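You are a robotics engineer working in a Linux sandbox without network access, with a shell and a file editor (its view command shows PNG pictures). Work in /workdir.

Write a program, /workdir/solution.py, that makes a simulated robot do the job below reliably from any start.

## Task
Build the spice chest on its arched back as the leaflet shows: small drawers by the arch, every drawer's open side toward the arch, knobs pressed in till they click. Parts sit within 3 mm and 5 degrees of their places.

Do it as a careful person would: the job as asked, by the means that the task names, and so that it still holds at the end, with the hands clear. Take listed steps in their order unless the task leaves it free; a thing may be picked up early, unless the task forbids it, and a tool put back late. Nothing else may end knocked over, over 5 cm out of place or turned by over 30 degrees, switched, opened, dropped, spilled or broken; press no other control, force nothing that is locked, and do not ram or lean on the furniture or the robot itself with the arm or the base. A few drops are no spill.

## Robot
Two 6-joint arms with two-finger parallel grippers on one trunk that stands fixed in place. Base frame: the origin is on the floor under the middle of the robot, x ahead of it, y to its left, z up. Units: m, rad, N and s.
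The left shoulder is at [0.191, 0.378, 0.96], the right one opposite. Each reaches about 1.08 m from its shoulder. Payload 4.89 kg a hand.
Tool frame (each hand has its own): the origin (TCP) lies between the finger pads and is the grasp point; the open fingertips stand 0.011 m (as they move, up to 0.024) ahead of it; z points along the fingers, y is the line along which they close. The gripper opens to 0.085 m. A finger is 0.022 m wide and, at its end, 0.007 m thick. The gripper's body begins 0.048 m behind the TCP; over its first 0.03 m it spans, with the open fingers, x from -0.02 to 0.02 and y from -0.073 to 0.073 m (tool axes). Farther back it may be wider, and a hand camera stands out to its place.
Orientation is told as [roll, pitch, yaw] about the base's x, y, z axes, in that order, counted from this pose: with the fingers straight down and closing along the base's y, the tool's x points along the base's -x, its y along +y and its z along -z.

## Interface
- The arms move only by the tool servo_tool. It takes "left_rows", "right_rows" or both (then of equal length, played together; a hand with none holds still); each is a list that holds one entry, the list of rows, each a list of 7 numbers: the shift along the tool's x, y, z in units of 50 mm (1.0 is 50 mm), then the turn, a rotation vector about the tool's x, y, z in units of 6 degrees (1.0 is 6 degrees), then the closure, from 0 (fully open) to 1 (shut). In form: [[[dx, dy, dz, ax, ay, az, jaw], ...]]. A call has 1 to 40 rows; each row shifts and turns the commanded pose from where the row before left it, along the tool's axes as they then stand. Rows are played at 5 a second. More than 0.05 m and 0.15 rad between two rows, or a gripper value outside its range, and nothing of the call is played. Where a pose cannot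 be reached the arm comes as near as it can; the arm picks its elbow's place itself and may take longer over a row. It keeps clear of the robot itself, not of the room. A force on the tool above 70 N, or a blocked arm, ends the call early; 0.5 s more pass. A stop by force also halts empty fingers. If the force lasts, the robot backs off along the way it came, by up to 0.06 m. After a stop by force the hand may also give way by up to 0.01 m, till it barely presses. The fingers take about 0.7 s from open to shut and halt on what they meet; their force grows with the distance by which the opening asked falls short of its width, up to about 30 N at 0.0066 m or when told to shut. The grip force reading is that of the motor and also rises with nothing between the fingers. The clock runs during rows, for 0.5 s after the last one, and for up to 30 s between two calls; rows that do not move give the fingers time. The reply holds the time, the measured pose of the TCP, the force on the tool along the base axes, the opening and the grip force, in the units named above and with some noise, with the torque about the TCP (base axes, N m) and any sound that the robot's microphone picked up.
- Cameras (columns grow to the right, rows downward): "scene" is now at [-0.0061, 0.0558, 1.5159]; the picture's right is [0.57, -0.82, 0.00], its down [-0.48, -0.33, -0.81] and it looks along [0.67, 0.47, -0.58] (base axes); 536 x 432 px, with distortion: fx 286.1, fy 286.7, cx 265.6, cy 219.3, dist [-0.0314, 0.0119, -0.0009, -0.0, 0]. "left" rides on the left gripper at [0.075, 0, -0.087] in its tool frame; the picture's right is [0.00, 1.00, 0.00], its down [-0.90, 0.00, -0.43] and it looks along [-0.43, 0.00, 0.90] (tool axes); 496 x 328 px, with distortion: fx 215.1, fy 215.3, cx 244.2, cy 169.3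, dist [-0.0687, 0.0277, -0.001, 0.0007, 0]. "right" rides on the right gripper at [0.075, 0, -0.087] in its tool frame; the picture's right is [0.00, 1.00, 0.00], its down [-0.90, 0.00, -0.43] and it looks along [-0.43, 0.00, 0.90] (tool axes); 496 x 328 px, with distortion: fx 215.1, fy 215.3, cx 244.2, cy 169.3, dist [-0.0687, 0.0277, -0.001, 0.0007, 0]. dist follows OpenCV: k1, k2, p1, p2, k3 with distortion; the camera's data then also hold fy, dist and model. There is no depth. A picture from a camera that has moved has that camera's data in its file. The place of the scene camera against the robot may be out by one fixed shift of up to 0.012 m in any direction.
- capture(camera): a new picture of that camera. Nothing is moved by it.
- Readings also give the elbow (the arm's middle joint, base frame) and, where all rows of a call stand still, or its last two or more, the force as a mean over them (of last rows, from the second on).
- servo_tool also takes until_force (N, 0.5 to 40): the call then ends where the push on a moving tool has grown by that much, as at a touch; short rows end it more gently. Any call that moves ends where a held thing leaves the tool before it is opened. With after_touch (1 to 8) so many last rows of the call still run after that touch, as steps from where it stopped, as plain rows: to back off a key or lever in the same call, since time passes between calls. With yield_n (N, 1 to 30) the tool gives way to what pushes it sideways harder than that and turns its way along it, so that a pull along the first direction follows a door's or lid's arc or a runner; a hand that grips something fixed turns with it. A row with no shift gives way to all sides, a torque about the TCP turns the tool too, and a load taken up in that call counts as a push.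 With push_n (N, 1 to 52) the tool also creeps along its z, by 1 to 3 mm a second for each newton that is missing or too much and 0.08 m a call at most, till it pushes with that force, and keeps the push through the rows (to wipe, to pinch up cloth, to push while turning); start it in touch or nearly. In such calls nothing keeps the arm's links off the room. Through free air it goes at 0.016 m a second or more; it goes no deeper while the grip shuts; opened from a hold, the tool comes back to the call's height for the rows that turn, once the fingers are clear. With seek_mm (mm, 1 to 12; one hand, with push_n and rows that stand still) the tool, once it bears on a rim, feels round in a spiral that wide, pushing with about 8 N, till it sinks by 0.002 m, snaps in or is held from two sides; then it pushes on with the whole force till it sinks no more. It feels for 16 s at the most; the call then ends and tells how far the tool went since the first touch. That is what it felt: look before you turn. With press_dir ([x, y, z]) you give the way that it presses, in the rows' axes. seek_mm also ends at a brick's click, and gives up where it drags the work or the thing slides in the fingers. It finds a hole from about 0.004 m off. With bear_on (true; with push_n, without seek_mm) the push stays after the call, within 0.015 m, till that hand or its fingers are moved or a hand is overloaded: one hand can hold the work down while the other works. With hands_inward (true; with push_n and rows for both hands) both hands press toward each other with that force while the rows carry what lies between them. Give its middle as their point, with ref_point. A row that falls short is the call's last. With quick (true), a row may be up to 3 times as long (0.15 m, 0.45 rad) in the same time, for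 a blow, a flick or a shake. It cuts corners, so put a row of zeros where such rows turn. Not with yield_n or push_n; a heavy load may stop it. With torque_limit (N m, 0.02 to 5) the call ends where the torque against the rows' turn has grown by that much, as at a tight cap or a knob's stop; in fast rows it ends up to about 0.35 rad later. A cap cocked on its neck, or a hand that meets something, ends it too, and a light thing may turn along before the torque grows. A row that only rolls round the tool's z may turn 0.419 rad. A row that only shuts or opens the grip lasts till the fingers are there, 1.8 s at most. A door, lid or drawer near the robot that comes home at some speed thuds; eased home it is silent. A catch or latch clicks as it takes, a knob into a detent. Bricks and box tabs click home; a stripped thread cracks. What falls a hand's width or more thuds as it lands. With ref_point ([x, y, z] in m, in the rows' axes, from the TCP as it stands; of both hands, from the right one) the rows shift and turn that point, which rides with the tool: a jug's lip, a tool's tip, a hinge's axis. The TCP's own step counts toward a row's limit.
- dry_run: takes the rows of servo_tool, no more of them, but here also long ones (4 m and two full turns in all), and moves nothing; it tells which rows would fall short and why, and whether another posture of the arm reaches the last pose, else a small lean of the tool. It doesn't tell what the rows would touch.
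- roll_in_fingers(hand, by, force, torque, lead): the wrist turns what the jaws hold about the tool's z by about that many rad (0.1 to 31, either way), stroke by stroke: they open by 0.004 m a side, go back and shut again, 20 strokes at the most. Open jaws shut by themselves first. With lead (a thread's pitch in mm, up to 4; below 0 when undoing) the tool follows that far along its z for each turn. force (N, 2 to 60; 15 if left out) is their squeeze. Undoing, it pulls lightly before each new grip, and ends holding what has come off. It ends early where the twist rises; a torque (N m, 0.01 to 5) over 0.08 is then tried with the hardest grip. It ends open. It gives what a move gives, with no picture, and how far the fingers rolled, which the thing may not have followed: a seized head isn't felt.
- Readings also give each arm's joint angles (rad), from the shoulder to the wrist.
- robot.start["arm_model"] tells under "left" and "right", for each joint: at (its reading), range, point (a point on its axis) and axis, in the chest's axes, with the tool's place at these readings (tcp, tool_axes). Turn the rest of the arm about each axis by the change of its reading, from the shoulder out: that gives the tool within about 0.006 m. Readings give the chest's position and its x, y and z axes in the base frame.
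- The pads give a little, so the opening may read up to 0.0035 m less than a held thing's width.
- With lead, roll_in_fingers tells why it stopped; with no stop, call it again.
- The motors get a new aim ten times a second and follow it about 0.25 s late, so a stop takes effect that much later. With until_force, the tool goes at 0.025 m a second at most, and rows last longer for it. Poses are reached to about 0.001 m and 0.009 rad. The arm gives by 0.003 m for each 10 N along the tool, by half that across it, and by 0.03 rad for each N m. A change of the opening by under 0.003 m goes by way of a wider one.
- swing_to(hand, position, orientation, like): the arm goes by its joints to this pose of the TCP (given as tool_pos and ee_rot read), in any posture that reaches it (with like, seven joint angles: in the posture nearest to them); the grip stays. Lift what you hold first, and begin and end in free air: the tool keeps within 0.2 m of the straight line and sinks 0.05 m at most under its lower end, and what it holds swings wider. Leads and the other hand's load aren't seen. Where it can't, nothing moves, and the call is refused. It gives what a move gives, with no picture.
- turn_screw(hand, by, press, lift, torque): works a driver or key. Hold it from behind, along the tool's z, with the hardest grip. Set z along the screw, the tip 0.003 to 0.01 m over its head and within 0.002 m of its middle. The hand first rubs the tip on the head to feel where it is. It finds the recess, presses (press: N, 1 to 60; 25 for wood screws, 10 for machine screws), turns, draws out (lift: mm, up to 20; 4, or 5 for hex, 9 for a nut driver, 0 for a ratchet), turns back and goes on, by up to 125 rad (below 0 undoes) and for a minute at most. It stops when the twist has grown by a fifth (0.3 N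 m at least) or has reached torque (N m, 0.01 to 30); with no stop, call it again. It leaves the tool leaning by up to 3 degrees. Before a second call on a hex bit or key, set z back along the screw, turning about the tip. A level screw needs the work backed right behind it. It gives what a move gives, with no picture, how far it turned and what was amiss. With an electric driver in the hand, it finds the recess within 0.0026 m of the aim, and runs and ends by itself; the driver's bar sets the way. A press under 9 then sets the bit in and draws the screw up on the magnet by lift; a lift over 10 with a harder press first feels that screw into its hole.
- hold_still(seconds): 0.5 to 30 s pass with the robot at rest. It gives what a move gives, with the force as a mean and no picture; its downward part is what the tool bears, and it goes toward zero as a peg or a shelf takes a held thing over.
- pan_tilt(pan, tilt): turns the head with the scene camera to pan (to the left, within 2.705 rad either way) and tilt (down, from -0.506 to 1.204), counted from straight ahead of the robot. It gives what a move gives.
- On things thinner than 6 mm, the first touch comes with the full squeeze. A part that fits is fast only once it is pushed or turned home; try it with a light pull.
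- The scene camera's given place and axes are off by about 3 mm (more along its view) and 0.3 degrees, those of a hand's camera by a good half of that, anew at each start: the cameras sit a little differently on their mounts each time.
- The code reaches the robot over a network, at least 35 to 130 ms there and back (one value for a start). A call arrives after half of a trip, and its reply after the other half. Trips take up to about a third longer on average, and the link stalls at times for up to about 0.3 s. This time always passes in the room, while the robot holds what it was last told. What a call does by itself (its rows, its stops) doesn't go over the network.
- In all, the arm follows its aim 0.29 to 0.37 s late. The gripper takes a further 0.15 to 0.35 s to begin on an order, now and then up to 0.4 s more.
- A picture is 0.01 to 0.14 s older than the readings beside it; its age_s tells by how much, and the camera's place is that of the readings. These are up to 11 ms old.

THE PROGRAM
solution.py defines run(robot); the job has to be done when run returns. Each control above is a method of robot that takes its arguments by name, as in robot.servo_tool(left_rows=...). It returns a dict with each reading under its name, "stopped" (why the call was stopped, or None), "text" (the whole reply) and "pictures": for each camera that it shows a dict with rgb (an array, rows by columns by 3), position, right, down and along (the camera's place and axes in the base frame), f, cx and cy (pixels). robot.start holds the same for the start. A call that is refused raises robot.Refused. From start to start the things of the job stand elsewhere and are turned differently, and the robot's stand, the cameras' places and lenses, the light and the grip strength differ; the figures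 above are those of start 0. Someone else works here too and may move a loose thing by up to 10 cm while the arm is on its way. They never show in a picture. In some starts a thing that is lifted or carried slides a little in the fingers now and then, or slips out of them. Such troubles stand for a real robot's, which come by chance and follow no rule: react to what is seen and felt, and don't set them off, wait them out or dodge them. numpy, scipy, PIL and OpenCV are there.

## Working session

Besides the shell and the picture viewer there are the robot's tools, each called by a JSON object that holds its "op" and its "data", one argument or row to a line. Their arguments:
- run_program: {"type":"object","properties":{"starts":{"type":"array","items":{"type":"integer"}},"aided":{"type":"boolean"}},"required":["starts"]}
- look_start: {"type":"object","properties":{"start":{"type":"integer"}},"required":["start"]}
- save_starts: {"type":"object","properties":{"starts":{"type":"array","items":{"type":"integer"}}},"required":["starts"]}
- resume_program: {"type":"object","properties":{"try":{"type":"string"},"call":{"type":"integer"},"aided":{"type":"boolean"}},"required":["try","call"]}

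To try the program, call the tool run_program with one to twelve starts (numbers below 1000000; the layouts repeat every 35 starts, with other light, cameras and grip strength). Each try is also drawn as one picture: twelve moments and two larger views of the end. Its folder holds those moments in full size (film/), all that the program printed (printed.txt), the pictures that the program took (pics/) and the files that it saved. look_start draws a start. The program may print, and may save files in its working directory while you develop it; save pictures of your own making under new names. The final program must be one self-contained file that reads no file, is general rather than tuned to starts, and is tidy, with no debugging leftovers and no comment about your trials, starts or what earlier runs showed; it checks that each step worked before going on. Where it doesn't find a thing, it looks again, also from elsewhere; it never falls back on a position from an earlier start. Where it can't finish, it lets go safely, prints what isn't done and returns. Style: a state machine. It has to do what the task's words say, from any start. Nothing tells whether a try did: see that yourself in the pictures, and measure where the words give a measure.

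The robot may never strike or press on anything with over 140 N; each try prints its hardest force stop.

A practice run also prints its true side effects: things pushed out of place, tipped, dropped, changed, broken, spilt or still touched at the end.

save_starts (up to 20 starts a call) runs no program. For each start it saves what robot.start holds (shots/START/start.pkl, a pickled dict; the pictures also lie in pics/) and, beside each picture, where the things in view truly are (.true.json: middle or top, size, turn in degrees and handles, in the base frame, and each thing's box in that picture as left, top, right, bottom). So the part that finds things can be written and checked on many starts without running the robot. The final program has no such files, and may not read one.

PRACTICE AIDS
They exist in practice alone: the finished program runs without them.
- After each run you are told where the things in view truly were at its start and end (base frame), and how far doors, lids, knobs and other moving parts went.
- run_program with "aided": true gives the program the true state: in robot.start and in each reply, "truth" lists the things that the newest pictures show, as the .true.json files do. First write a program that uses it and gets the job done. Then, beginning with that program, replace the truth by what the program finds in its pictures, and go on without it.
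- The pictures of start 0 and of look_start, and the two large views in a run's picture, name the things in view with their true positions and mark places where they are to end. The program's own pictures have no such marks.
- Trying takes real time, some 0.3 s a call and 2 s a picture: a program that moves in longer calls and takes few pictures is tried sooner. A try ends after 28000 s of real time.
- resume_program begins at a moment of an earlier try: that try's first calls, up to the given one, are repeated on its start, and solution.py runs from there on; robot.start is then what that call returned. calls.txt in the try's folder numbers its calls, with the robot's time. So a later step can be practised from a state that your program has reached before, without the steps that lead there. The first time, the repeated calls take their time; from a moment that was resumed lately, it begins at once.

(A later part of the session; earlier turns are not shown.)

```bash
cd /workdir && cat dev/src/70* dev/src/80*
```

```text
# --------------------------------------------------------------------------------------
# Finding the parts.
# --------------------------------------------------------------------------------------

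FAMILIES = ((BACK,), (PLAIN, GROOVED, SHELF), (SIDE,), (DIVIDER,), (WIDE,), (SMALL,), (BLOCK,), (KNOB,))
LOOK_ALIKE = {SIDE: (0, np.pi), GROOVED: (0, np.pi), SHELF: (0, np.pi), SMALL: (0, QUARTER)}
LYING_KNOB = pose((0, 0, 8 * MM), turn(X * np.radians(76)))  # with its stem toward +y
SURE, FOUND, LOST = 0.75, 0.6, 0.4  # shares of support
CERTAIN = 5  # evidence, in edge samples


class Plane:
    """A level square of the room, as the pictures show it from above."""

    def __init__(self, centre, radius, z, cell=2 * MM):
        ticks = np.arange(-radius, radius, cell, dtype=np.float32)
        x, y = np.meshgrid(float(centre[0]) + ticks, float(centre[1]) + ticks)
        self.points, self.cell, self.z = np.stack([x, y, np.full_like(x, z)], -1), cell, z

    def seen(self, view):
        """Each cell's pixel, and how much this picture counts there."""
        uv = view.project(self.points).astype(np.float32)
        return uv, (sample(view.free, uv) > 0.99) / norm(self.points - view.eye).astype(np.float32) ** 2

    def vacant(self, boxes):
        """1 where none of the boxes stands at this height."""
        mask = np.ones(self.points.shape[:2], np.uint8)
        for points in (corners([box]) for box in boxes):
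            if points[:, 2].max() > self.z - 8 * MM:
                cells = (points[:, :2] - self.points[0, 0, :2]) / self.cell
                cv2.fillConvexPoly(mask, cv2.convexHull(cells.round().astype(np.int32)), 0)
        return mask


def match_outline(shape, views, centre, radius, z, count, taken):
    """The likeliest poses of an upright part whose frame is at height z, by its upper rim."""
    edges = shape.edges[shape.edges[:, 2, 2] > 0.9]
    rim, outward = edges[:, 0], edges[:, 4]
    extent = norm(rim[:, :2]).max()
    plane = Plane(centre, radius + extent + 0.01, z + rim[0, 2])
    angles = np.arange(8, dtype=np.float32) * np.float32(np.pi / 8)
    edge, wood, seen = 0, 0, 0.2
    for view in views:
        uv, weight = plane.seen(view)
        image = cv2.GaussianBlur(np.log(sample(view.rgb, uv) + 20), (0, 0), 0.6)
        gx, gy = cv2.Sobel(image, -1, 1, 0), cv2.Sobel(image, -1, 0, 1)
        straight, slanted = (gx * gx - gy * gy).sum(2), 2 * (gx * gy).sum(2)
        lines = (np.sqrt(np.maximum(straight * np.cos(2 * a) + slanted * np.sin(2 * a), 0)) for a in angles)
        edge = edge + np.stack([cv2.dilate(ramp(line, 0.3, 1.2), np.ones((2, 2))) for line in lines]) * weight
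        wood, seen = wood + sample(view.maps[shape.material], uv) * weight, seen + weight
    edge, wood = (edge / seen).reshape(8, -1), wood / seen * plane.vacant(taken)
    near = norm(plane.points[..., :2] - centre[:2]) < radius
    start, wood = np.flatnonzero((cv2.dilate(wood, np.ones((7, 7))) > 0.5) & near), wood.ravel()
    order = np.argsort(np.arange(len(rim)) * 0.618 % 1)[:72]
    found = []
    for yaw in np.arange(0, 2 * np.pi if shape is BACK else np.pi, min(0.1, 4 * MM / extent)):
        points, normals = rim @ turn(UP * yaw).T, outward @ turn(UP * yaw).T
        on, inside = (np.round(p[:, :2] / plane.cell).astype(int) @ (1, len(near))
                      for p in (points, points - 4 * MM * normals))
        bins = np.round(np.arctan2(normals[:, 1], normals[:, 0]) / angles[1]).astype(int) % 8
        cells, score = start, np.zeros(len(start))
        for batch, keep in zip(np.split(order, (14, 30)), (1500, 300, 25)):
            score = score + sum(edge[bins[i], cells + on[i]] * wood[cells + inside[i]] for i in batch)
            best = np.argsort(-score)[:keep]
            cells, score = cells[best], score[best]
        found += [(s / len(order), cell, yaw) for s, cell in zip(score, cells)]
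    poses = []
    for score, cell, yaw in sorted(found, reverse=True):
        x, y, _ = plane.points.reshape(-1, 3)[cell]
        if score < 0.2 or len(poses) == count:
            break
        if all(norm(T[:2, 3] - (x, y)) > 0.02 for T in poses):
            poses.append(flat_pose(x, y, z, yaw))
    return poses


def match_heads(views, centre, radius, z, count, taken):
    """Round walnut patches at height z: each one's middle, and the way that it tails off."""
    plane = Plane(centre, radius, z)
    wood, seen = 0, 0.2
    for view in views:
        uv, weight = plane.seen(view)
        wood, seen = wood + sample(view.maps["walnut"], uv) * weight, seen + weight
    wood = (wood / seen) ** 2
    blob = (cv2.GaussianBlur(wood, (0, 0), 2.5) - cv2.GaussianBlur(wood, (0, 0), 8)) * plane.vacant(taken)
    peaks = np.argwhere((blob == cv2.dilate(blob, np.ones((11, 11)))) & (blob > 0.22))
    peaks = peaks[np.any([~hidden(view.eye, plane.points[tuple(peaks.T)], taken) for view in views], 0)]
    angles = np.arange(36) * np.pi / 18
    spokes = np.arange(6, 11)[:, None, None] * np.column_stack([np.cos(angles), np.sin(angles)])
    for row, column in sorted(peaks, key=lambda peak: -blob[tuple(peak)])[:count]:
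        tail = sample(wood, spokes + (column, row)).sum(0)
        yield plane.points[row, column], angles[(tail + np.roll(tail, 1) + np.roll(tail, -1)).argmax()]


def guesses(bench, shape, views, centre, radius, count):
    """Poses in which a part of this shape may rest on the table, in the rack or in the block."""
    taken = bench.others()
    if shape is not KNOB:
        height = BACK_THICKNESS if shape is BACK else shape.half[2] + RACK_FLOOR * (shape in BOARDS)
        return match_outline(shape, views, centre, radius, bench.z + height, count, taken)
    poses = []
    for rest in (pose((0, 0, 15 * MM)), pose((0, 0, 27 * MM)), LYING_KNOB, pose((0, 0, 15 * MM), turn(X * np.pi))):
        head = apply(rest, UP * KNOB_HEAD)
        for (x, y, _), tail in match_heads(views, centre, radius, bench.z + head[2], count, taken):
            poses.append(flat_pose(x, y, bench.z, tail - QUARTER) @ shifted(rest, -head * (1, 1, 0)))
    return poses


def closest(views, point, count=4):
    """The views that show this point best."""
    def cost(view):
        shown = sample(view.free, view.project(point + 0.03 * SIGNS)).mean()
        return norm(view.eye - point) / (shown + 0.05)

    return sorted(views, key=cost)[:count]


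def best_spin(shape, T, views, blockers):
    """A part of this shape near T, turned the way that fits best, and its support."""
    rated = []
    for spin in LOOK_ALIKE.get(shape, (0,)):
        part = Part(shape, spun(T, spin))
        fit({part: on_bench()}, views, blockers=blockers, reaches=(3, 1.5))
        rated.append((part, support(part, views, blockers)))
    return max(rated, key=lambda pair: pair[1].score)


def identify(bench, views, centre, radius, families=FAMILIES):
    """Adds to the bench the missing parts that the views show near the centre."""
    for family in families:
        shapes = [shape for shape in family for _ in range(bench.missing[shape])]
        if not shapes:
            continue
        rated, blockers = [], bench.others() + bench.rack
        for T in guesses(bench, shapes[0], closest(views, centre), centre, radius, len(shapes) + 2):
            rough, near = Part(shapes[0], T), closest(views, T[:3, 3])
            fit({rough: on_bench()}, near, blockers=blockers, reaches=(5, 2.5))
            if sum(sample(view.free, view.project(corners(rough.boxes))).mean() for view in near) > 1.7:
                kinds = {shape: best_spin(shape, rough.T, near, blockers) for shape in set(shapes)}
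                rated.append((*max(kinds.values(), key=lambda pair: pair[1].score), kinds))
        found = {}
        for part, seen, kinds in sorted(rated, key=lambda entry: -entry[1].score):
            if seen.share > FOUND and seen.score > 10 and not overlaps(part, bench.parts + list(found)):
                found[part] = [kinds[shape] for shape in shapes]
        table = list(found.values())
        scores = np.reshape([[seen.score for _, seen in row] for row in table], (-1, len(shapes)))
        for row, column in zip(*linear_sum_assignment(-scores)):
            part = table[row][column][0]
            bench.add(part)
            orient(part, closest(views, part.p), bench.others(part) + bench.rack)


def overlaps(part, parts):
    for other in parts:
        allowed = 12 * MM if {part.shape, other.shape} == {KNOB, BLOCK} else 6 * MM
        if clearance(part.boxes[:1], other.boxes[:1]) < -allowed:
            return True
    return False


def hollowness(drawer, side, view, blockers):
    """Evidence, from -1 to 1, that this long face is open: it is much darker within than at its rim."""
    half_x, half_y, _ = drawer.shape.half
    ticks = np.linspace(-1, 1, 9)
    rim = [(x * (half_x - 2 * MM), z * 25 * MM) for x in (-1, 1) for z in ticks]
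    rim += [(x * (half_x - 3 * MM), 30 * MM) for x in ticks]
    within = [(x * (half_x - 9 * MM), z * MM) for x in ticks for z in (0, 9, 18)]
    levels = []
    for spots, percentile in ((rim, 60), (within, 30)):
        points = apply(drawer.T, [(x, side * half_y, z) for x, z in spots])
        uv = view.project(points)
        shown = (sample(view.free, uv) > 0.99) & ~hidden(view.eye, points, blockers)
        if shown.sum() < 8:
            return 0.0
        levels.append(np.percentile(np.log(sample(view.rgb, uv)[shown, 1] + 6), percentile))
    sight = local(drawer.T, view.eye)
    weight = ramp(side * unit(sight)[1], 0.3, 0.7) * ramp(-norm(sight), -0.45, -0.25)
    return weight * np.clip((levels[0] - levels[1] - 0.25) / 0.15, -1, 1)


def orient(part, views, blockers):
    """Turns the part's frame the way round that its grooves, holes and open side show. Tells whether it did."""
    if part.shape not in WRONG_FLIPS:
        return False
    for i, flip in enumerate(FLIPS):
        trial = Part(part.shape, part.T @ flip)
        part.evidence[i] += support(trial, views, blockers).score
        if part.shape in DRAWERS:
            part.evidence[i] += 20 * sum(side * hollowness(trial, side, view, blockers)
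                                         for view in views for side in (1, -1))
    if part.certainty >= 0:
        return False
    best = max(WRONG_FLIPS[part.shape], key=lambda i: part.evidence[i] + FLIPS[i][2, 2])
    part.T, part.evidence = part.T @ FLIPS[best], part.evidence[np.arange(4) ^ best]
    return True


def review(bench, views):
    """Refits the loose parts that the views show, and forgets those that are gone."""
    for part in bench.loose(*BOARDS, *DRAWERS, BLOCK, KNOB):
        trial, blockers = Part(part.shape, part.T), bench.others(part) + bench.rack
        near = [view for view in closest(views, part.p) if norm(view.eye - part.p) < 0.42]
        if support(trial, near, blockers).count > 60:
            fit({trial: on_bench(3 * MM)}, near, blockers=blockers, reaches=(3, 1.5))
            if support(trial, near, blockers).share < LOST:
                bench.parts.remove(part)


def best_fit(part, poses, spread, views, blockers, reaches):
    """Fits the part from each of these poses; the first is kept unless another is clearly better."""
    best = None
    for T in poses:
        trial = Part(part.shape, T)
        fit({trial: spread}, views, blockers=blockers, reaches=reaches)
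        seen = support(trial, views, blockers)
        if best is None or seen.score > best[0]:
            best = seen.score + 8 * (best is None), seen, trial.T
        if best[1].share > SURE:
            break
    return best[1:]


def fit_chest(bench, views, loose=None, reaches=(6, 3, 1.5, 1.5)):
    """Fits the chest as far as it is built, and these parts with it. Gives its support."""
    back, loose = bench.back, loose or {}
    back.T = flat_pose(*back.p[:2], bench.z + BACK_THICKNESS, heading(back.T[:3, 0]))
    fixed = [part for part in bench.built if part not in loose]
    fit({**loose, back: on_bench(4 * MM, 0.3 * MM, 0.001)}, views, fixed, bench.others(back, *fixed, *loose), reaches)
    shares, counts = np.array([support(part, views, bench.others(part)) for part in [back] + fixed]).T
    return Support(shares @ counts / (counts.sum() + 1), counts.sum())


# --------------------------------------------------------------------------------------
# Choosing grasps, free spots and the place of work.
# --------------------------------------------------------------------------------------

Hold = namedtuple("Hold", "T width depth cost")  # T: the tool's pose in the part's frame
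Move = namedtuple("Move", "part arm hold goal")  # goal: where the part is to go
SLACK = 18 * MM  # by which the fingers open wider than a part


def holds_about(pad, approach, closing, width, depth, tilts):
    """Holds with the pads' middles at `pad` and the hand leaning about the line of closing."""
    holds = []
    for tilt, sign in itertools.product({*tilts, *(-t for t in tilts)}, (1, -1)):
        z = turn(closing * tilt) @ approach
        T = pose(pad + z * (depth / 2 - fingertip(width)), axes(z, sign * closing))
        holds.append(Hold(T, width, depth, abs(tilt)))
    return holds


@functools.lru_cache(maxsize=None)
def building_holds(shape):
    """Holds from above, with which the part can go into its place."""
    if shape is KNOB:
        return [hold for a in np.arange(8) * np.pi / 8
                for hold in holds_about(UP * KNOB_HEAD, -UP, direction(a), 20.5 * MM, 14 * MM, np.arange(6) * 0.19)]
    depth = 12 * MM if shape in DRAWERS else 28 * MM
    pad = UP * (DEPTH - depth) / 2
    return [hold for closing in ((Y, X) if shape is SMALL else (Y,))
            for hold in holds_about(pad, -UP, closing, 2 * shape.half @ closing, depth, np.arange(5) * 0.14)]


def opening(hold):
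    return min(OPEN, hold.width + SLACK)


def backed_off(T, by):
    return T @ pose((0, 0, -by))


def release_height(shape, offset, width):
    """How far above home a part is let go: the fingers cannot follow a drawer into the chest."""
    if shape not in DRAWERS:
        return 0.0
    return DEPTH / 2 + 2 * MM - local(offset, corners(hand_boxes(round(width, 3))))[:, 2].min()


def place_poses(back_pose, place):
    return [back_pose @ flat_pose(place.x, place.y, place.z, spin) for spin in place.spins]


def usable(bench, arm, part, hold, T, rise=0.025):
    """Whether the hand can come and go with this hold on the part at T, and lift it by `rise`."""
    tool = T @ hold.T
    poses = [tool, backed_off(tool, hold.depth + 8 * MM), shifted(tool, UP * rise)]
    if not all(arm.reaches(at, 0.006) for at in poses):
        return False
    obstacles = bench.obstacles(arm, [part])
    return all(clearance(arm.boxes(at, width), obstacles, 0.01) > 1.5 * MM
               for at, width in zip([tool] + poses, (hold.width, opening(hold), opening(hold), hold.width)))


def awkwardness(bench, arm, tool):
    """Grows with a stretched arm, a wound-up wrist, and a hand that juts toward the far side."""
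    spare, spin, _ = arm.posture(tool)
    outward = tool[:3, :3].T @ bench.frame[:3, 0]
    return 4 * max(0, 0.03 - spare) + 0.3 * max(0, abs(spin) - 2.5) + 0.03 * (outward[0] + abs(outward[1]))


def plan_move(bench, part, T, goals, holds, place=None, arms=None):
    """The easiest way to take the part from T to one of the goals, or None."""
    options = [(hold.cost + awkwardness(bench, arm, T @ hold.T) + 0.1 * norm(arm.base - T[:3, 3]), arm, hold)
               for arm in arms or bench.rig.arms for hold in holds if arm.reaches(T @ hold.T, 0.006)]
    for _, arm, hold in sorted(options, key=lambda option: option[0]):
        if usable(bench, arm, part, hold, T):
            goal = best_goal(bench, arm, part, hold, goals, place)
            if goal is not None:
                return Move(part, arm, hold, goal)
    return None


def best_goal(bench, arm, part, hold, goals, place=None):
    """The easiest of the goals that the part can be brought to with this hold, or None."""
    height = release_height(part.shape, inv(hold.T), hold.width) + MM if place else 0.0
    rise = place.entry + 0.016 - height if place else 0.025
    for goal in sorted(goals, key=lambda T: awkwardness(bench, arm, T @ hold.T)):
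        if usable(bench, arm, part, hold, shifted(goal, UP * height), rise):
            return goal
    return None


def free_spots(bench, part, avoid=()):
    """Points of the table with room for the part and a hand, the handiest first."""
    taken = bench.others(part) + bench.rack + list(avoid)
    size = np.array([part.shape.half[1], part.shape.half[0], 0.1])
    arm = part.carrier if part.carrier in bench.rig.arms else bench.nearest_arm(part.p)
    spots = []
    for x, y in itertools.product(np.arange(-0.14, 0.2, 0.02), np.arange(-0.6, 0.5, 0.02)):
        T = bench.frame @ pose((x, y, 0))
        if bench.on_table(corners([(T, size)]), -0.02):
            room = clearance([(T, size)], taken, 0.07)
            if room > 0.02:
                spots.append((abs(norm(T[:3, 3] - arm.base) - 0.75) + 0.2 * norm(T[:3, 3] - part.p) - 5 * room, T))
    chosen = []
    for _, T in sorted(spots, key=lambda spot: spot[0]):
        if all(norm(T[:3, 3] - other[:3, 3]) > 0.05 for other in chosen):
            chosen.append(T)
    return chosen[:6]


def resting_poses(shape, spot):
    """Ways to leave a part on a spot from which it is easy to take again."""
    if shape is KNOB:
        return [spun(spun(spot, yaw - QUARTER) @ LYING_KNOB, roll)
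                for yaw in (0, 0.4, -0.4) for roll in np.arange(16) * np.pi / 8]
    yaws = np.arange(4) * QUARTER if shape is SMALL else (QUARTER, -QUARTER)
    return [spot @ flat_pose(0, 0, shape.half[2], yaw) for yaw in yaws]


def shortfall(bench, back_pose):
    """By how much the arms fall short of building at ease on a back that lies here."""
    worst = 0.0
    for place in LEAFLET:
        over = pose(apply(back_pose, (place.x, place.y, DEPTH + place.entry + 0.02)), FINGERS_DOWN)
        wanted = 0.025 if place.shape in BOARDS else -0.025
        for arm in {bench.nearest_arm(part.p) for part in bench.loose(place.shape)}:
            worst = max(worst, wanted - arm.posture(over)[0])
    return worst


def work_place(bench):
    """Where the back should lie to be within reach, its way there, and the parts in that way."""
    back = bench.back
    fixed = bench.rack + boxes_of(bench.loose(*BOARDS, BLOCK))
    movable = bench.loose(*DRAWERS, KNOB)
    options = []
    for x, y in itertools.product(np.arange(-16, 4) * 0.015, np.arange(-10, 11) * 0.015):
        shift = bench.frame[:3, :3] @ (x, y, 0)
        way = [Part(BACK, shifted(back.T, shift * t)).boxes[0] for t in (1, 0.75, 0.5, 0.25)]
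        if (bench.on_table(corners(way[:1]), -0.03)
                and clearance(way, fixed) > min(0.008, clearance(back.boxes, fixed) - MM)):
            in_the_way = [part for part in movable if clearance(way[:1], part.boxes) < 0.022
                          or clearance(way, part.boxes) < min(0.006, clearance(back.boxes, part.boxes) - MM)]
            cramped = max(0, 0.035 - clearance(way[:1], fixed))
            cost = 20 * (shortfall(bench, shifted(back.T, shift)) + cramped) + 0.4 * len(in_the_way) + norm(shift)
            options.append((cost + 0.1 * shift.any(), shifted(back.T, shift), way, in_the_way))
    return min(options, key=lambda option: option[0])[1:]
```

```bash
cd /workdir && cat dev/src/90*
```

```text
# --------------------------------------------------------------------------------------
# The job, as a state machine: each state is a method that returns the next state.
# --------------------------------------------------------------------------------------

USUAL_TABLE_HEIGHT = 0.74
# Where to look, from the middle of the kit, and for what first.
SURVEY = {(-0.03, 0.25): BOARDS, (-0.12, 0.25): BOARDS, (0.07, 0.25): BOARDS,
          (-0.05, -0.2): DRAWERS, (-0.05, -0.4): DRAWERS,
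          (0.12, -0.2): (KNOB,), (0.12, -0.38): (KNOB,), (0, 0): (BACK,), (0.13, -0.05): (), (0, -0.56): (),
          (-0.13, -0.05): (), (0, 0.42): ()}
PROBES = np.array([(0, 0), (0, 0.8), (0, -0.8), (0.9, 0), (-0.9, 0), (1, 1.5), (-1, -1.5), (-1, 1.5), (1, -1.5)]) * MM
TROUBLES_PER_PART, TROUBLES_IN_ALL = 7, 25


class Assembly:
    def __init__(self, robot):
        self.rig = Rig(robot)
        self.bench = Bench(self.rig)
        self.done = {}  # the part in each place that is finished
        self.move = None  # what is being moved, by which hand and where to
        self.seat = None  # the pose that it is to have in the chest's frame
        self.lost_at = None  # where a part was last known to be
        self.within_reach = False
        self.troubles = Counter()

    @property
    def place(self):
        return next((place for place in LEAFLET if place not in self.done), None)

    def run(self):
        state = self.locate
        while state:
            try:
                state = state()
            except (Trouble, self.rig.robot.Refused) as trouble:
                state = self.after(trouble, state)
        self.report()

    def after(self, trouble, state):
        """The state that follows a step that did not work out."""
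        print(f"{state.__name__}: {trouble}")
        self.troubles[self.place] += 1
        if state == self.withdraw:
            return None
        if state == self.give_up:
            return self.withdraw
        if self.troubles[self.place] > TROUBLES_PER_PART or sum(self.troubles.values()) > TROUBLES_IN_ALL:
            return self.give_up
        return self.recover if len(self.bench.outline) else self.locate

    def report(self):
        left = Counter(place.shape.name for place in LEAFLET if place not in self.done)
        if left:
            print("Not done: " + ", ".join(f"{count} x {name}" for name, count in left.items()))
        else:
            print("The spice chest is built.")

    # ---- Looking round ---------------------------------------------------------------

    def locate(self):
        """Finds the kit with the head's camera, then the back and the table's height."""
        bench, attempt = self.bench, sum(self.troubles.values())
        if attempt:
            self.rig.readings = self.rig.robot.pan_tilt(pan=(0, 0.7, -0.7)[(attempt - 1) % 3], tilt=0.7)
        scene = self.rig.view()
        plane = Plane((0, 0), 1.1, USUAL_TABLE_HEIGHT + 0.02, 0.005)
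        uv, weight = plane.seen(scene)
        cherry = cv2.GaussianBlur(sample(scene.maps["cherry"], uv) * (weight > 0), (0, 0), 30)
        if cherry.max() < 0.04:
            raise Trouble("the kit is not in sight")
        centre = plane.points.reshape(-1, 3)[cherry.argmax()].astype(float)
        bench.frame = flat_pose(*centre[:2], USUAL_TABLE_HEIGHT, heading(centre))
        bench.unseen = [(bench.frame, np.array([0.25, 1.0, 0.1]))]
        views = [scene]
        for arm, aside in zip(self.rig.arms, (0.0, -0.16)):
            target = apply(bench.frame, (0, aside, 0))
            views += bench.look(arm, target, 0.42, [arm.bearing(target)], 0.95, arm.other.boxes())
        for height in (0, -0.02, 0.02, -0.04, 0.04, -0.06, 0.06):
            bench.frame = at_height(bench.frame, USUAL_TABLE_HEIGHT + height)
            for T in guesses(bench, BACK, views, centre, 0.33, 2):
                back = Part(BACK, T)
                fit({back: on_bench(lift=0.01)}, views[1:], reaches=(8, 5, 3, 1.5), calibrate=self.rig.arms)
                if support(back, views[1:]).share > 0.7:
                    bench.add(back)
                    return self.calibrate
                for arm in self.rig.arms:
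                    arm.mount = np.eye(4)
        raise Trouble("the back is not in sight")

    def calibrate(self):
        """Looks at the back from many sides, to learn how the cameras sit on the hands."""
        bench, back = self.bench, self.bench.back
        views = []
        for arm in self.rig.arms:
            bearing = arm.bearing(back.p)
            nearer = back.p - direction(bearing) * max(0, norm(back.p - arm.base) - 0.83)
            for target, azimuth, elevation in ((nearer, -1.5, 1.3), (back.p, -0.7, 0.7), (back.p, 0.7, 0.7),
                                               (nearer, 1.5, 1.3)):
                views += bench.look(arm, target, 0.28, [bearing + azimuth], elevation)
            bench.park(arm)
            arm.mount = np.eye(4)
        fit({back: on_bench(lift=0.01, tilt=0.001)}, views, reaches=(8, 5, 3, 1.5, 1.5), calibrate=self.rig.arms)
        if support(back, views).share < FOUND:
            self.bench = Bench(self.rig)
            raise Trouble("the back did not keep still")
        frame = flat_pose(*back.p[:2], back.p[2] - BACK_THICKNESS, heading(back.p))
        bench.frame = frame @ pose(X * local(frame, bench.frame[:3, 3])[0])
        return self.survey

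    def survey(self):
        """Looks over the table, one stretch after another, till the parts needed now are found."""
        bench, views = self.bench, []
        needed = [BACK, *BOARDS, *DRAWERS] if bench.unseen else [BACK, self.place.shape]
        points = dict(SURVEY)
        if self.lost_at is not None:
            points = {tuple(local(bench.frame, self.lost_at)[:2]): needed, **points}
        while points and any(bench.missing[shape] for shape in needed):
            wanted = set(needed) & set(bench.missing)
            point = max(points, key=lambda point: not wanted.isdisjoint(points[point]))
            del points[point]
            target = apply(bench.frame, (*point, 0.04))
            arm = bench.nearest_arm(target)
            arm = arm.other if bench.carried_by(arm) else arm
            fresh = []
            for azimuth, elevation in ((-0.7, 0.9), (0, 1.25), (0.7, 0.9)):
                fresh += bench.look(arm, target, 0.3 if bench.unseen else 0.25, [arm.bearing(target) + azimuth], elevation)
            views += fresh
            review(bench, fresh)
            identify(bench, views, target, 0.22)
            if not bench.rack:
                self.note_rack()
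        bench.unseen, self.lost_at = [], None
        if not bench.back or not bench.loose(self.place.shape):
            raise Trouble(f"the {(self.place.shape if bench.back else BACK).name} is not to be found")
        return self.choose

    def note_rack(self):
        """The rack lies under the boards, and square to the table."""
        bench = self.bench
        boards = bench.loose(*BOARDS)
        if len(boards) < 6:
            return
        across = np.median([part.T[:3, 1] * np.sign(part.T[:3, 1] @ bench.frame[:3, 0]) for part in boards], 0)
        middle = np.median([part.p for part in boards], 0)
        frame = flat_pose(*middle[:2], bench.z, heading(across))
        depths = local(frame, [part.p for part in boards])[:, 0]
        frame = frame @ pose(X * (depths.min() + depths.max()) / 2)
        bench.rack = [(frame, np.array([max(0.14, np.ptp(depths) / 2 + 0.025), 0.08, RACK_HEIGHT]))]
        bench.outline = np.vstack([bench.outline, corners(bench.rack)])
        bench.frame = frame @ pose(Y * local(frame, bench.frame[:3, 3])[1])

    # ---- Deciding what comes next ----------------------------------------------------

    def choose(self):
        """Takes up the leaflet's next step."""
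        bench, place = self.bench, self.place
        if place is None:
            return self.inspect
        if bench.unseen or not bench.back or not bench.loose(place.shape) or self.lost_at is not None:
            return self.survey
        if not self.within_reach:
            return self.make_room
        parts = sorted(bench.loose(place.shape), key=lambda part: local(bench.frame, part.p)[0])
        holds, goals = building_holds(place.shape), place_poses(bench.back.T, place)
        for part in parts:
            self.move = plan_move(bench, part, part.T, goals, holds, place)
            if self.move:
                self.seat = inv(bench.back.T) @ self.move.goal
                return self.pick
        for part in parts:
            if self.plan_aside(part):
                return self.pick
        self.forget(parts[0])
        raise Trouble(f"there is no way to grip the {place.shape.name}")

    def plan_aside(self, part, avoid=()):
        """Plans to put the part on a free spot of the table. Tells whether there is a way."""
        self.seat = None
        for spot in free_spots(self.bench, part, avoid):
            self.move = plan_move(self.bench, part, part.T, resting_poses(part.shape, spot), building_holds(part.shape))
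            if self.move:
                return True
        return False

    def make_room(self):
        """Clears the way along which the back is to be drawn within reach."""
        bench, back = self.bench, self.bench.back
        goal, way, in_the_way = work_place(bench)
        if in_the_way:
            if not self.plan_aside(in_the_way[0], way):
                raise Trouble(f"the {in_the_way[0].shape.name} is in the way and cannot be put aside")
            return self.pick
        if norm(goal[:3, 3] - back.p) < 0.02:
            self.within_reach = True
            return self.choose
        depth = DOWEL_HEIGHT - 3 * MM
        holds = [hold for x in (-DOWEL_X, DOWEL_X) for hold in holds_about(
            np.array([x, 0, DOWEL_HEIGHT - depth / 2]), -UP, Y, 2 * DOWEL_Y + 6 * MM, depth, (0, 0.12, 0.24))]
        self.move = plan_move(bench, back, back.T, [goal], holds)
        if not self.move:
            raise Trouble("the back is out of reach")
        return self.draw_near

    def draw_near(self):
        """Slides the back over the table by two of its dowels."""
        back, arm, _, goal = self.move
        self.grasp()
        stopped = arm.move(at_height(goal @ inv(back.offset), arm.T[2, 3]), step=0.012)
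        self.let_go()
        if stopped:
            self.forget(back)
            raise Trouble("the back did not come along")
        return self.choose

    # ---- Taking and leaving a part ---------------------------------------------------

    def forget(self, part):
        self.lost_at = part.p
        self.bench.parts.remove(part)
        if part.shape is BACK:
            self.within_reach = False

    def grasp(self):
        """Takes a last look at the part and closes the hand on it."""
        bench, (part, arm, hold, _) = self.bench, self.move
        arm.set_jaw(max(opening(hold), 0.05))
        bench.go(arm, arm.within_reach(backed_off(part.T @ hold.T, hold.depth + 0.04)), rest=1)
        views, blockers, trial = [self.rig.view(arm)], bench.others(part) + bench.rack, Part(part.shape, part.T)
        fit({trial: on_bench(4 * MM, 0.5 * MM)}, views, blockers=blockers, reaches=(8, 4, 2, 1.5))
        if support(trial, views, blockers).share < LOST + 0.1:
            self.forget(part)
            raise Trouble(f"the {part.shape.name} is no longer where it was")
        part.T = trial.T
        tool = part.T @ hold.T
        arm.set_jaw(opening(hold))
        arm.move(backed_off(tool, hold.depth + 8 * MM), step=0.015)
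        if arm.move(tool, step=0.005, until_force=8):
            self.forget(part)
            raise Trouble(f"the fingers met something on their way to the {part.shape.name}")
        arm.settle(tool, within=1.1 * MM, tries=2)
        arm.grip(0)
        if not -3.5 * MM < arm.width - hold.width < 1.5 * MM:
            self.forget(part)
            raise Trouble(f"the fingers did not close on the {part.shape.name}")
        part.ride(arm)
        closing = part.offset[:3, :3] @ hold.T[:3, 1]
        part.offset = turned_about(part.offset, np.zeros(3), swing(closing, Y))
        part.offset[1, 3] = inv(hold.T)[1, 3]

    def check_grip(self):
        part, arm, hold, _ = self.move
        if arm.width < hold.width - 4 * MM:
            raise Trouble(f"the {part.shape.name} slipped from the fingers")

    def let_go(self):
        part, arm, hold, _ = self.move
        part.ride(None)
        arm.grip(min(OPEN, hold.width + 0.7 * SLACK))
        self.back_away(arm, hold.depth + 8 * MM)

    @staticmethod
    def back_away(arm, by):
        clear = arm.within_reach(backed_off(arm.T, by), 0.003)
        arm.move(clear, arm.within_reach(shifted(clear, UP * 0.025)), step=0.012)

    def pick(self):
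        arm = self.move.arm
        self.grasp()
        arm.move(shifted(arm.T, UP * 0.025), step=0.008)
        self.check_grip()
        return self.set_down if self.seat is None else self.carry

    def set_down(self):
        """Stands the held part on its spot of the table."""
        bench, (part, arm, _, goal) = self.bench, self.move
        bench.go(arm, shifted(goal @ inv(part.offset), UP * 0.025))
        self.check_grip()
        arm.move(shifted(goal @ inv(part.offset), -UP * 3 * MM), step=0.002, until_force=3)
        self.let_go()
        part.T = goal
        return self.choose

    # ---- Building a part in ----------------------------------------------------------

    @property
    def home(self):
        """Where the held part belongs now; a knob goes where its drawer's hole was seen."""
        T = self.bench.back.T @ self.seat
        drawer = self.drawer_below()
        return shifted(T, (drawer.p - T[:3, 3]) * (1, 1, 0)) if drawer else T

    def drawer_below(self):
        if self.move.part.shape is not KNOB:
            return None
        return min((self.done[place] for place in DRAWER_PLACES),
                   key=lambda drawer: norm(drawer.offset[:2, 3] - self.seat[:2, 3]))

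    @property
    def height(self):
        return self.move.part.p[2] - self.home[2, 3]

    def tool_at(self, height, aside=(0, 0)):
        """The tool's pose that has the held part this high over its place."""
        return self.home @ pose((*aside, height)) @ inv(self.move.part.offset)

    def carry(self):
        """Brings the part over its place, and the other hand's camera to a view of both."""
        bench, (part, arm, _, _), entry = self.bench, self.move, self.place.entry
        bench.go(arm, self.tool_at(entry + 0.016))
        self.check_grip()
        facing = heading(arm.T[:3, 1] if part.shape is KNOB else self.home[:3, 1])
        askew = 0.8 if part.shape is KNOB else 0.5 * (part.shape is SMALL and abs(part.offset[1, 0]) > 0.5)
        askew += 0.3 * (0, 1, -1)[self.troubles[self.place] % 3]
        azimuths = [facing + side + sign * askew for side in (0, np.pi) for sign in (1, -1)]
        target = part.p - UP * (part.shape.half[2] - 5 * MM)
        distance = 0.17 + 0.5 * part.shape.half[0]
        avoid = bench.body(arm, arm.T) + arm.boxes(self.tool_at(0), OPEN)
        T = bench.vantage(arm.other, target, distance, azimuths, 0.35 if part.shape is KNOB else 0.55, avoid)
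        if T is None:
            raise Trouble("the other hand finds no view of the place")
        arm.other.set_jaw(OPEN)
        bench.go(arm.other, T, rest=1)
        return self.align

    def measure(self):
        """Sees how the held part sits in the fingers, and where the chest lies."""
        bench, (part, arm, _, _) = self.bench, self.move
        self.check_grip()
        views = [self.rig.view(hand) for hand in self.rig.arms]
        slides = itertools.product((0, -0.012, 0.012), (0, 0.01), (0, -0.18, 0.18))
        poses = [arm.T @ pose((x, 0, z), turn(Y * pitch)) @ part.offset for x, z, pitch in slides]
        seen, T = best_fit(part, poses, in_hand(arm), views, bench.others(part), (8, 4, 2))
        if seen.share < LOST:
            raise Trouble(f"the {part.shape.name} is not to be seen in the fingers")
        part.T = T
        if fit_chest(bench, views, {part: in_hand(arm), **self.play_of_drawer()}).share < LOST:
            raise Trouble("the chest is not where it was")
        return views

    def play_of_drawer(self):
        drawer = self.drawer_below()
        return {drawer: on_bench(0.4 * MM, 0.1 * MM, 0.001)} if drawer else {}

    def align(self):
        """Makes sure that the part is the right way round before it goes in."""
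        bench, (part, arm, hold, goal) = self.bench, self.move
        if orient(part, self.measure(), bench.others(part)):
            self.move = Move(part, arm, hold._replace(T=inv(part.offset)), goal)
            return self.replan
        if part.certainty < CERTAIN:
            raise Trouble(f"it is not clear which way round the {part.shape.name} is")
        self.rig.heard = ""
        return self.enter

    def replan(self):
        """Goes on with the part as it is held now, or else puts it down to take it anew."""
        bench, (part, arm, hold, _), place = self.bench, self.move, self.place
        if self.seat is not None and self.troubles[place] % 3 < 2:
            goal = best_goal(bench, arm, part, hold, place_poses(bench.back.T, place), place)
            if goal is not None:
                self.seat = inv(bench.back.T) @ goal
                return self.carry
        for spot in free_spots(bench, part):
            goal = best_goal(bench, arm, part, hold, resting_poses(part.shape, spot))
            if goal is not None:
                self.move = self.move._replace(goal=goal)
                return self.set_down
        raise Trouble(f"there is no room to put the {part.shape.name} down")

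    def enter(self):
        """Feels for the opening with a light touch, a little aside each time that it meets a rim."""
        (part, arm, _, _), entry = self.move, self.place.entry
        for attempt, aside in enumerate(PROBES):
            if attempt:
                arm.move(shifted(arm.T, UP * (entry + 4 * MM - self.height)), step=0.002, rest=1)
                self.measure()
            feet = apply(part.offset, [part.shape.half * (side, 0, -1) for side in (-1, 1)])
            arm.move(self.tool_at(entry + 3 * MM, aside), step=0.006)
            arm.settle(self.tool_at(entry + 3 * MM, aside), feet)
            arm.move(shifted(arm.T, UP * (entry - 8 * MM - self.height)), step=MM, until_force=self.place.touch)
            self.check_grip()
            if self.height < entry - 5.5 * MM:
                return self.slide_home
        raise Trouble(f"the {part.shape.name} does not find its way in")

    def slide_home(self):
        """Slides the part down as far as it goes with a light push, and lets go of it."""
        part, arm, hold, _ = self.move
        last = release_height(part.shape, part.offset, hold.width)
        for more in (1, 2.5):
            end = last if last else -2 * MM
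            arm.move(shifted(arm.T, UP * (end - self.height)), step=0.002, until_force=self.place.touch + more)
            if self.height < last + 5 * MM:
                break
        if not last and self.height < 6 * MM:
            arm.move(shifted(arm.T, -UP * (self.height + 5 * MM)), step=MM, until_force=15 if part.shape is KNOB else 7)
        self.let_go()
        part.ride(self.bench.back)
        return self.check

    def check(self):
        """Sees whether the part sits in its place."""
        bench, part = self.bench, self.move.part
        views = [self.rig.view(hand) for hand in self.rig.arms]
        fit_chest(bench, views, {part: on_bench(MM)})
        seen, part.T = best_fit(part, [self.home, part.T], on_bench(MM, 2 * MM, 0.015), views, bench.others(part),
                                (4, 2, 1.5))
        off = local(self.home, apply(part.T, part.shape.half * [(-1, 0, 1), (1, 0, 1)]))
        high, aside = off[:, 2].max() - part.shape.half[2], norm(off.mean(0)[:2])
        if seen.share < LOST or aside > 4 * MM:
            self.forget(part)
            raise Trouble(f"the {part.shape.name} is not in its place")
        clicked = "snap" in self.rig.heard or "click" in self.rig.heard
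        if not clicked if part.shape is KNOB else high > 2 * MM:
            return self.press
        part.offset = self.seat
        self.done[self.place] = part
        return self.choose

    def press(self):
        """Pushes the part down with the closed fingertips, at its higher end."""
        bench, (part, arm, _, _) = self.bench, self.move
        self.troubles[self.place] += 1
        if self.troubles[self.place] > TROUBLES_PER_PART:
            raise Trouble(f"the {part.shape.name} does not go home")
        along = np.sign(part.T[2, 0]) * max(0, part.shape.half[0] - 0.028)
        point = apply(part.T, (along, 0, part.shape.half[2]))
        bearing, obstacles = arm.bearing(point), bench.obstacles(arm)
        for lean, spin in itertools.product((0, 0.2, 0.4), (0, 0.8, -0.8, 1.6)):
            R = turn(UP * bearing) @ turn(-Y * lean) @ turn(UP * spin) @ FINGERS_DOWN
            over = shifted(backed_off(pose(point, R), fingertip(0)), UP * 0.015)
            if arm.reaches(over) and clearance(arm.boxes(shifted(over, -UP * 0.008), 0), obstacles) > 0:
                break
        else:
            raise Trouble(f"the {part.shape.name} cannot be reached to press it")
        arm.grip(0)
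        bench.go(arm, over)
        arm.move(shifted(over, -UP * (self.height + 0.025)), step=0.002, until_force=25 if part.shape is KNOB else 12)
        arm.move(over, step=0.01)
        arm.set_jaw(0.05)
        self.back_away(arm, 0.01)
        return self.check

    # ---- Ending ----------------------------------------------------------------------

    def inspect(self):
        return self.withdraw

    def recover(self):
        """Gets the hands free after a trouble, and goes on from what they still hold."""
        bench = self.bench
        for arm in self.rig.arms:
            for part in bench.carried_by(arm):
                if arm.width > self.move.hold.width - 4 * MM:
                    arm.move(arm.within_reach(shifted(arm.T, UP * 0.015)), step=0.003)
                    return self.replan
                self.forget(part)
            if clearance(arm.boxes(), bench.obstacles(arm)) < ROOM or (self.move and arm is self.move.arm):
                arm.grip(min(OPEN, arm.width + 0.01))
                self.back_away(arm, 0.03)
        return self.choose

    def give_up(self):
        return self.withdraw

    def withdraw(self):
        for arm in self.rig.arms + self.rig.arms:
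            self.bench.park(arm)
        return None


def run(robot):
    cv2.setNumThreads(1)
    Assembly(robot).run()
```

```bash
cd /workdir && cat dev/hooks.py dev/trace.py dev/off.py dev/see.py dev/mk.sh dev/opt.py dev/moves.py
```

```text
# ---- dev hooks
import pickle, time, os
_T0=time.time()
def log(*a):
    with np.printoptions(precision=2,suppress=True,linewidth=200):
        with open('log.txt','a') as f: print(*a,file=f)
class Spy:
    def __init__(s,robot):
        s._r=robot; s.start=robot.start; s.Refused=robot.Refused; s.n=0; s.last={k:v for k,v in robot.start.items() if k!='pictures'}; s.rig=None
        pickle.dump(s.last,open('first.pkl','wb'))
    def __getattr__(s,name):
        f=getattr(s._r,name)
        def call(**k):
            try: l=f(**k)
            except s.Refused as e: log('  REFUSED',name,e); raise
            s.n+=1
            if name=='capture':
                p=dict(l['pictures'][k['camera']]); rgb=p.pop('rgb'); cv2.imwrite(f'c{s.n:03d}.png',np.asarray(rgb)[...,::-1])
                pickle.dump({'camera':k['camera'],'picture':p,'last':s.last,'truth':l.get('truth'),'mounts':[a.mount for a in s.rig.arms],'state':dev_state()},open(f'c{s.n:03d}.pkl','wb'))
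                log(f'  #{s.n} capture',k['camera'])
            elif 't' in l:
                s.last={a:b for a,b in l.items() if a not in('pictures','truth')}
                opt={a:b for a,b in k.items() if not a.endswith('_rows')}
                extra={a:b for a,b in l.items() if not a.startswith(('left_','right_','chest','head','left j','right j','stopped')) and a not in('t','text','pictures','truth')}
                o=''
                for h in('left','right'):
                    if h+'_rows' in k: o+=f" {h[0].upper()}x{len(k[h+'_rows'][0])} {l[h+'_tool_pos']} {l[h+'_ee_rot']} F{l.get(h+'_mean force',l[h+'_force'])} w{l[h+'_gripper_width']}"
                log(f"  #{s.n} t{l['t']} r{time.time()-_T0:.0f}"+('' if name=='servo_tool' else name)+o.replace(', ',','),opt or '',(l['stopped'] or '')[:110],extra or '')
            return l
        return call
_JOB=[]
def dev_state():
    return _JOB[0].dev_state() if _JOB else None
_init=Rig.__init__
def _rig_init(self,robot):
    _init(self,robot)
    if isinstance(robot,Spy): robot.rig=self
Rig.__init__=_rig_init
def show(T): return '(%.1f %.1f %.1f) yaw %.2f tilt %.2f'%(*(T[:3,3]*1e3),np.degrees(heading(T[:3,0])),np.degrees(angle_between(T[:3,2],UP)))
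def dev6(A,B):
    D=inv(A)@B; return '[%.1f %.1f %.1f]mm [%.0f %.0f %.0f]mrad'%(*(D[:3,3]*1e3),*(rotvec(D)*1e3))
_binit=Bench.__init__
def _bench_init(self,rig):
    _binit(self,rig); _JOB[:]=[self]
Bench.__init__=_bench_init
Bench.dev_state=lambda s:{'frame':s.frame,'fixtures':(s.rack,s.outline,s.unseen),'parts':[(p.shape.name,p.T,'back' if isinstance(p.carrier,Part) else p.carrier and p.carrier.name) for p in s.parts]}
def resume_bench(robot,run,n):
    d=pickle.load(open(f'/workdir/runs/{run}/c{n:03d}.pkl','rb')); first=pickle.load(open(f'/workdir/runs/{run}/first.pkl','rb'))
    robot.start={**first,**d['last'],**robot.start}
    robot=Spy(robot); rig=Rig(robot); rig.left.mount,rig.right.mount=d['mounts']
    SH={s.name:s for s in BOARDS+DRAWERS+(BACK,BLOCK,KNOB)}
    now=rig.readings; rig.readings=d['last']
    b=Bench(rig); st=d['state']; b.frame=st['frame']
    if isinstance(st['fixtures'],tuple): b.rack,b.outline,b.unseen=st['fixtures']
    b.parts=[Part(SH[n],T) for n,T,c in st['parts']]
    for p,(n,T,c) in zip(b.parts,st['parts']):
        if c: p.ride(b.back if c=='back' else getattr(rig,c))
    rig.readings=now
    for a in rig.arms: a.set_jaw(0 if b.carried_by(a) else a.width)
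    return b
# ---- dev tracing of the state machine
import builtins,traceback
def print(*a,**k):
    builtins.print(*a,**k)
    if not k: log('!!',*a)
def _wrap(cls,name,after=None):
    f=getattr(cls,name)
    @functools.wraps(f)
    def g(self,*a,**k):
        if after is None:
            log('>>',name,self.place and self.place.shape.name,'cpu%.0f'%time.process_time())
            if name in('choose','recover','survey','carry','check','make_room'): _snap(self,name)
            if name==STOP_AT: return None
        r=f(self,*a,**k)
        if after: after(self,r,*a)
        return r
    setattr(cls,name,g)
class _P(pickle.Pickler):
    def persistent_id(s,o):
        if isinstance(o,Shape): return ('shape',o.name)
        if isinstance(o,Spy): return ('robot',)
        if isinstance(o,type) and globals().get(o.__name__) is o and o.__module__==__name__: return ('cls',o.__name__)
class _U(pickle.Unpickler):
    def persistent_load(s,i): return s.robot if i[0]=='robot' else globals()[i[1]] if i[0]=='cls' else {h.name:h for h in KIT}[i[1]]
def _snap(job,name):
    r=job.rig.readings; job.rig.readings={k:v for k,v in r.items() if k!='pictures'}
    with open(f's{job.rig.robot.n:03d}_{name}.job','wb') as f: _P(f).dump(job)
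STOP_AT=None; RESUME=None
for _n,_f in list(vars(Assembly).items()):
    if callable(_f) and not isinstance(_f,staticmethod) and _f.__code__.co_argcount==1 and _n not in('run','report','note_rack','grasp','check_grip','let_go','drawer_below','measure','play_of_drawer'): _wrap(Assembly,_n)
_wrap(Bench,'add',lambda s,r,p:log('   found',p.shape.name,show(p.T)))
_wrap(Assembly,'measure',lambda s,r:log('   at',dev6(s.home,s.move.part.T),'slid',dev6(inv(s.move.hold.T),s.move.part.offset),'chest',show(s.bench.back.T)[:34],'sup %.2f %d'%support(s.move.part,r,s.bench.others(s.move.part))))
_bf=best_fit
def best_fit(p,poses,*a,**k):
    r=_bf(p,poses,*a,**k)
    if not isinstance(p.carrier,Arm): log('   sits',dev6(poses[0],r[1]),'sup %.2f %d'%r[0])
    return r
_wrap(Assembly,'check_grip',lambda s,r:s.seat is not None and s.height<.08 and norm(s.move.part.p[:2]-s.home[:2,3])<.01 and log('   h',dev6(s.home,s.move.part.T)))
_wrap(Assembly,'grasp',lambda s,r:log('   grasped',s.move.part.shape.name,s.move.arm.name,'tilt %.2f'%s.move.hold.cost,show(s.move.part.T),'w',s.move.arm.width))
_fc=fit_chest
def fit_chest(*a,**k):
    r=_fc(*a,**k); log('   chest sup %.2f %d'%r); return r
_or=orient
def orient(p,*a):
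    r=_or(p,*a)
    if p.shape in WRONG_FLIPS: log('   orient flip',r,p.evidence-p.evidence[0],show(p.T))
    return r
def run(robot):
    cv2.setNumThreads(1)
    try:
        if RESUME:
            first=pickle.load(open(os.path.dirname(RESUME)+'/first.pkl','rb')); robot.start={**first,**robot.start}
            u=_U(open(RESUME,'rb')); u.robot=Spy(robot); job=u.load(); u.robot.rig=job.rig; u.robot.last=job.rig.readings; _JOB[:]=[job.bench]
            u.robot.n=int(os.path.basename(RESUME)[1:].split('_')[0])
            fresh=Assembly(u.robot); u.robot.rig=job.rig; _JOB[:]=[job.bench]
            for a,b in((job,fresh),(job.bench,fresh.bench),(job.rig,fresh.rig)):
                for k,v in vars(b).items(): vars(a).setdefault(k,v)
            job.locate=getattr(job,os.path.basename(RESUME)[:-4].split('_',1)[1])
        else: job=Assembly(Spy(robot))
        job.run()
        if STOP_AT is None and job.bench.back:
            b=job.bench; a=b.nearest_arm(b.back.p); log('END'); b.look(a,b.back.p+UP*.1,.27,[a.bearing(b.back.p)],1.15)
    except Exception as e: log(traceback.format_exc()); builtins.print('CRASH',repr(e))
"""offline helpers: load program modules and saved views"""
import glob,pickle,time,sys,os
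os.environ['OPENBLAS_NUM_THREADS']='1'
for f in sorted(glob.glob('/workdir/dev/src/*.py')): exec(compile(open(f).read(),f,'exec'))
np.set_printoptions(precision=2,suppress=True,linewidth=170)
def log(*a): print(*a)
class Fake:
    Refused=Exception
def rundir(run): return glob.glob(f'/workdir/runs/*{run}')[-1]
def open_run(run):
    r=Fake(); r.start=pickle.load(open(rundir(run)+'/first.pkl','rb')); rig=Rig(r); rig.dir=rundir(run); return rig
def caps(rig): return [int(os.path.basename(f)[1:-4]) for f in sorted(glob.glob(rig.dir+'/c[0-9]*.pkl'))]
def getview(rig,n,mounts=True):
    d=pickle.load(open(f'{rig.dir}/c{n:03d}.pkl','rb')); p=d['picture']; p['rgb']=cv2.imread(f'{rig.dir}/c{n:03d}.png')[...,::-1].copy()
    rig.readings=d['last']
    if mounts: rig.left.mount,rig.right.mount=d['mounts']
    v=View(p,getattr(rig,d['camera'],None),rig.left.boxes()+rig.right.boxes()); v.d=d; v.n=n; return v
def overlay(v,parts,sc=2,blockers=(),crop=None,mask=True):
    im=cv2.resize(np.asarray(v.rgb).astype(np.uint8)[...,::-1],None,fx=sc,fy=sc,interpolation=cv2.INTER_CUBIC)
    if mask:
        cs,_=cv2.findContours(cv2.resize(v.free.astype(np.uint8),None,fx=sc,fy=sc,interpolation=0),cv2.RETR_LIST,1); cv2.drawContours(im,cs,-1,(255,0,255),1)
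    for p in parts:
        P,uv,n,inw=visible_edges(p,v,boxes_of(parts)+list(blockers))
        if not len(P): continue
        o,c=find_edges(v,p.shape.material,uv,n,inw,1.5)
        for u,a,b in zip((uv+.5)*sc-.5,o,c): cv2.circle(im,tuple((u*16).round().astype(int)),12,(0,255,0) if abs(a)<.9 and b>.25 else (255,0,0),-1,cv2.LINE_AA,4)
    if crop is not None:
        c,r=crop; u=((v.project(np.asarray(c))+.5)*sc); im=cv2.getRectSubPix(im,(r,r),tuple(map(float,u)))
    if v.arm: im=im[::-1,::-1].copy()
    cv2.putText(im,str(v.n),(3,14),0,.5,(0,255,255)); return im
def sheet(ims,cols,out='/workdir/v/a.png'):
    H=max(i.shape[0] for i in ims);W=max(i.shape[1] for i in ims)
    ims=[cv2.copyMakeBorder(i,0,H-i.shape[0],0,W-i.shape[1],0) for i in ims]
    while len(ims)%cols: ims.append(np.zeros_like(ims[0]))
    cv2.imwrite(out,np.vstack([np.hstack(ims[k:k+cols]) for k in range(0,len(ims),cols)]))
def show(T): return '(%.1f %.1f %.1f) yaw %.2f tilt %.2f'%(*(T[:3,3]*1e3),np.degrees(heading(T[:3,0])),np.degrees(angle_between(T[:3,2],UP)))
def dev6(A,B):
    D=inv(A)@B; return '[%.1f %.1f %.1f]mm [%.0f %.0f %.0f]mrad'%(*(D[:3,3]*1e3),*(rotvec(D)*1e3))
SH={s.name:s for s in BOARDS+DRAWERS+(BACK,BLOCK,KNOB)}
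def getbench(rig,v):
    b=Bench(rig); st=v.d['state']; b.frame=st['frame']
    if isinstance(st['fixtures'],tuple): b.rack,b.outline,b.unseen=st['fixtures']
    b.parts=[Part(SH[n],T) for n,T,c in st['parts']]
    for p,(n,T,c) in zip(b.parts,st['parts']):
        if c: p.ride(b.back if c=='back' else getattr(rig,c))
    return b
# see.py run scale cols n1 n2 ... : overlay believed parts (state at next capture if n ends with +)
exec(open('/workdir/dev/off.py').read())
rig=open_run(sys.argv[1]); sc=float(sys.argv[2]); ims=[]; ns=caps(rig)
for a in sys.argv[4:]:
    n=int(a.rstrip('-')); v=getview(rig,n); b=getbench(rig,v)
    ims.append(overlay(v,[] if a.endswith('-') else b.parts,sc=sc,mask=not a.endswith('-')))
sheet(ims,int(sys.argv[3]))
#!/bin/sh
cd /workdir && cat dev/head.py dev/src/*.py dev/hooks.py "$@" > solution.py && python3 -c "import solution"
TROUBLES_PER_PART=2
# moves.py run : changes in the truth between captures for things not near a closed hand
import sys,glob,pickle,numpy as np
for run in sys.argv[1:]:
    d=glob.glob(f'/workdir/runs/*{run}')[-1]; known=[]
    for f in sorted(glob.glob(d+'/c[0-9]*.pkl'),key=lambda f:int(f.split('/c')[-1][:-4])):
        c=pickle.load(open(f,'rb')); n=int(f.split('/c')[-1][:-4])
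        for t in c['truth'] or []:
            p=np.array(t['centre'])
            if not any(a==t['name'] and np.linalg.norm(p-b)<.004 for a,b in known):
                known.append((t['name'],p))
                near=min(np.linalg.norm(p-c['last'][h+'_tool_pos']) for h in('left','right'))
                if n>8 and near>.12: print(run,n,t['name'],t['centre'],t['yaw'],t['tilt'])
```

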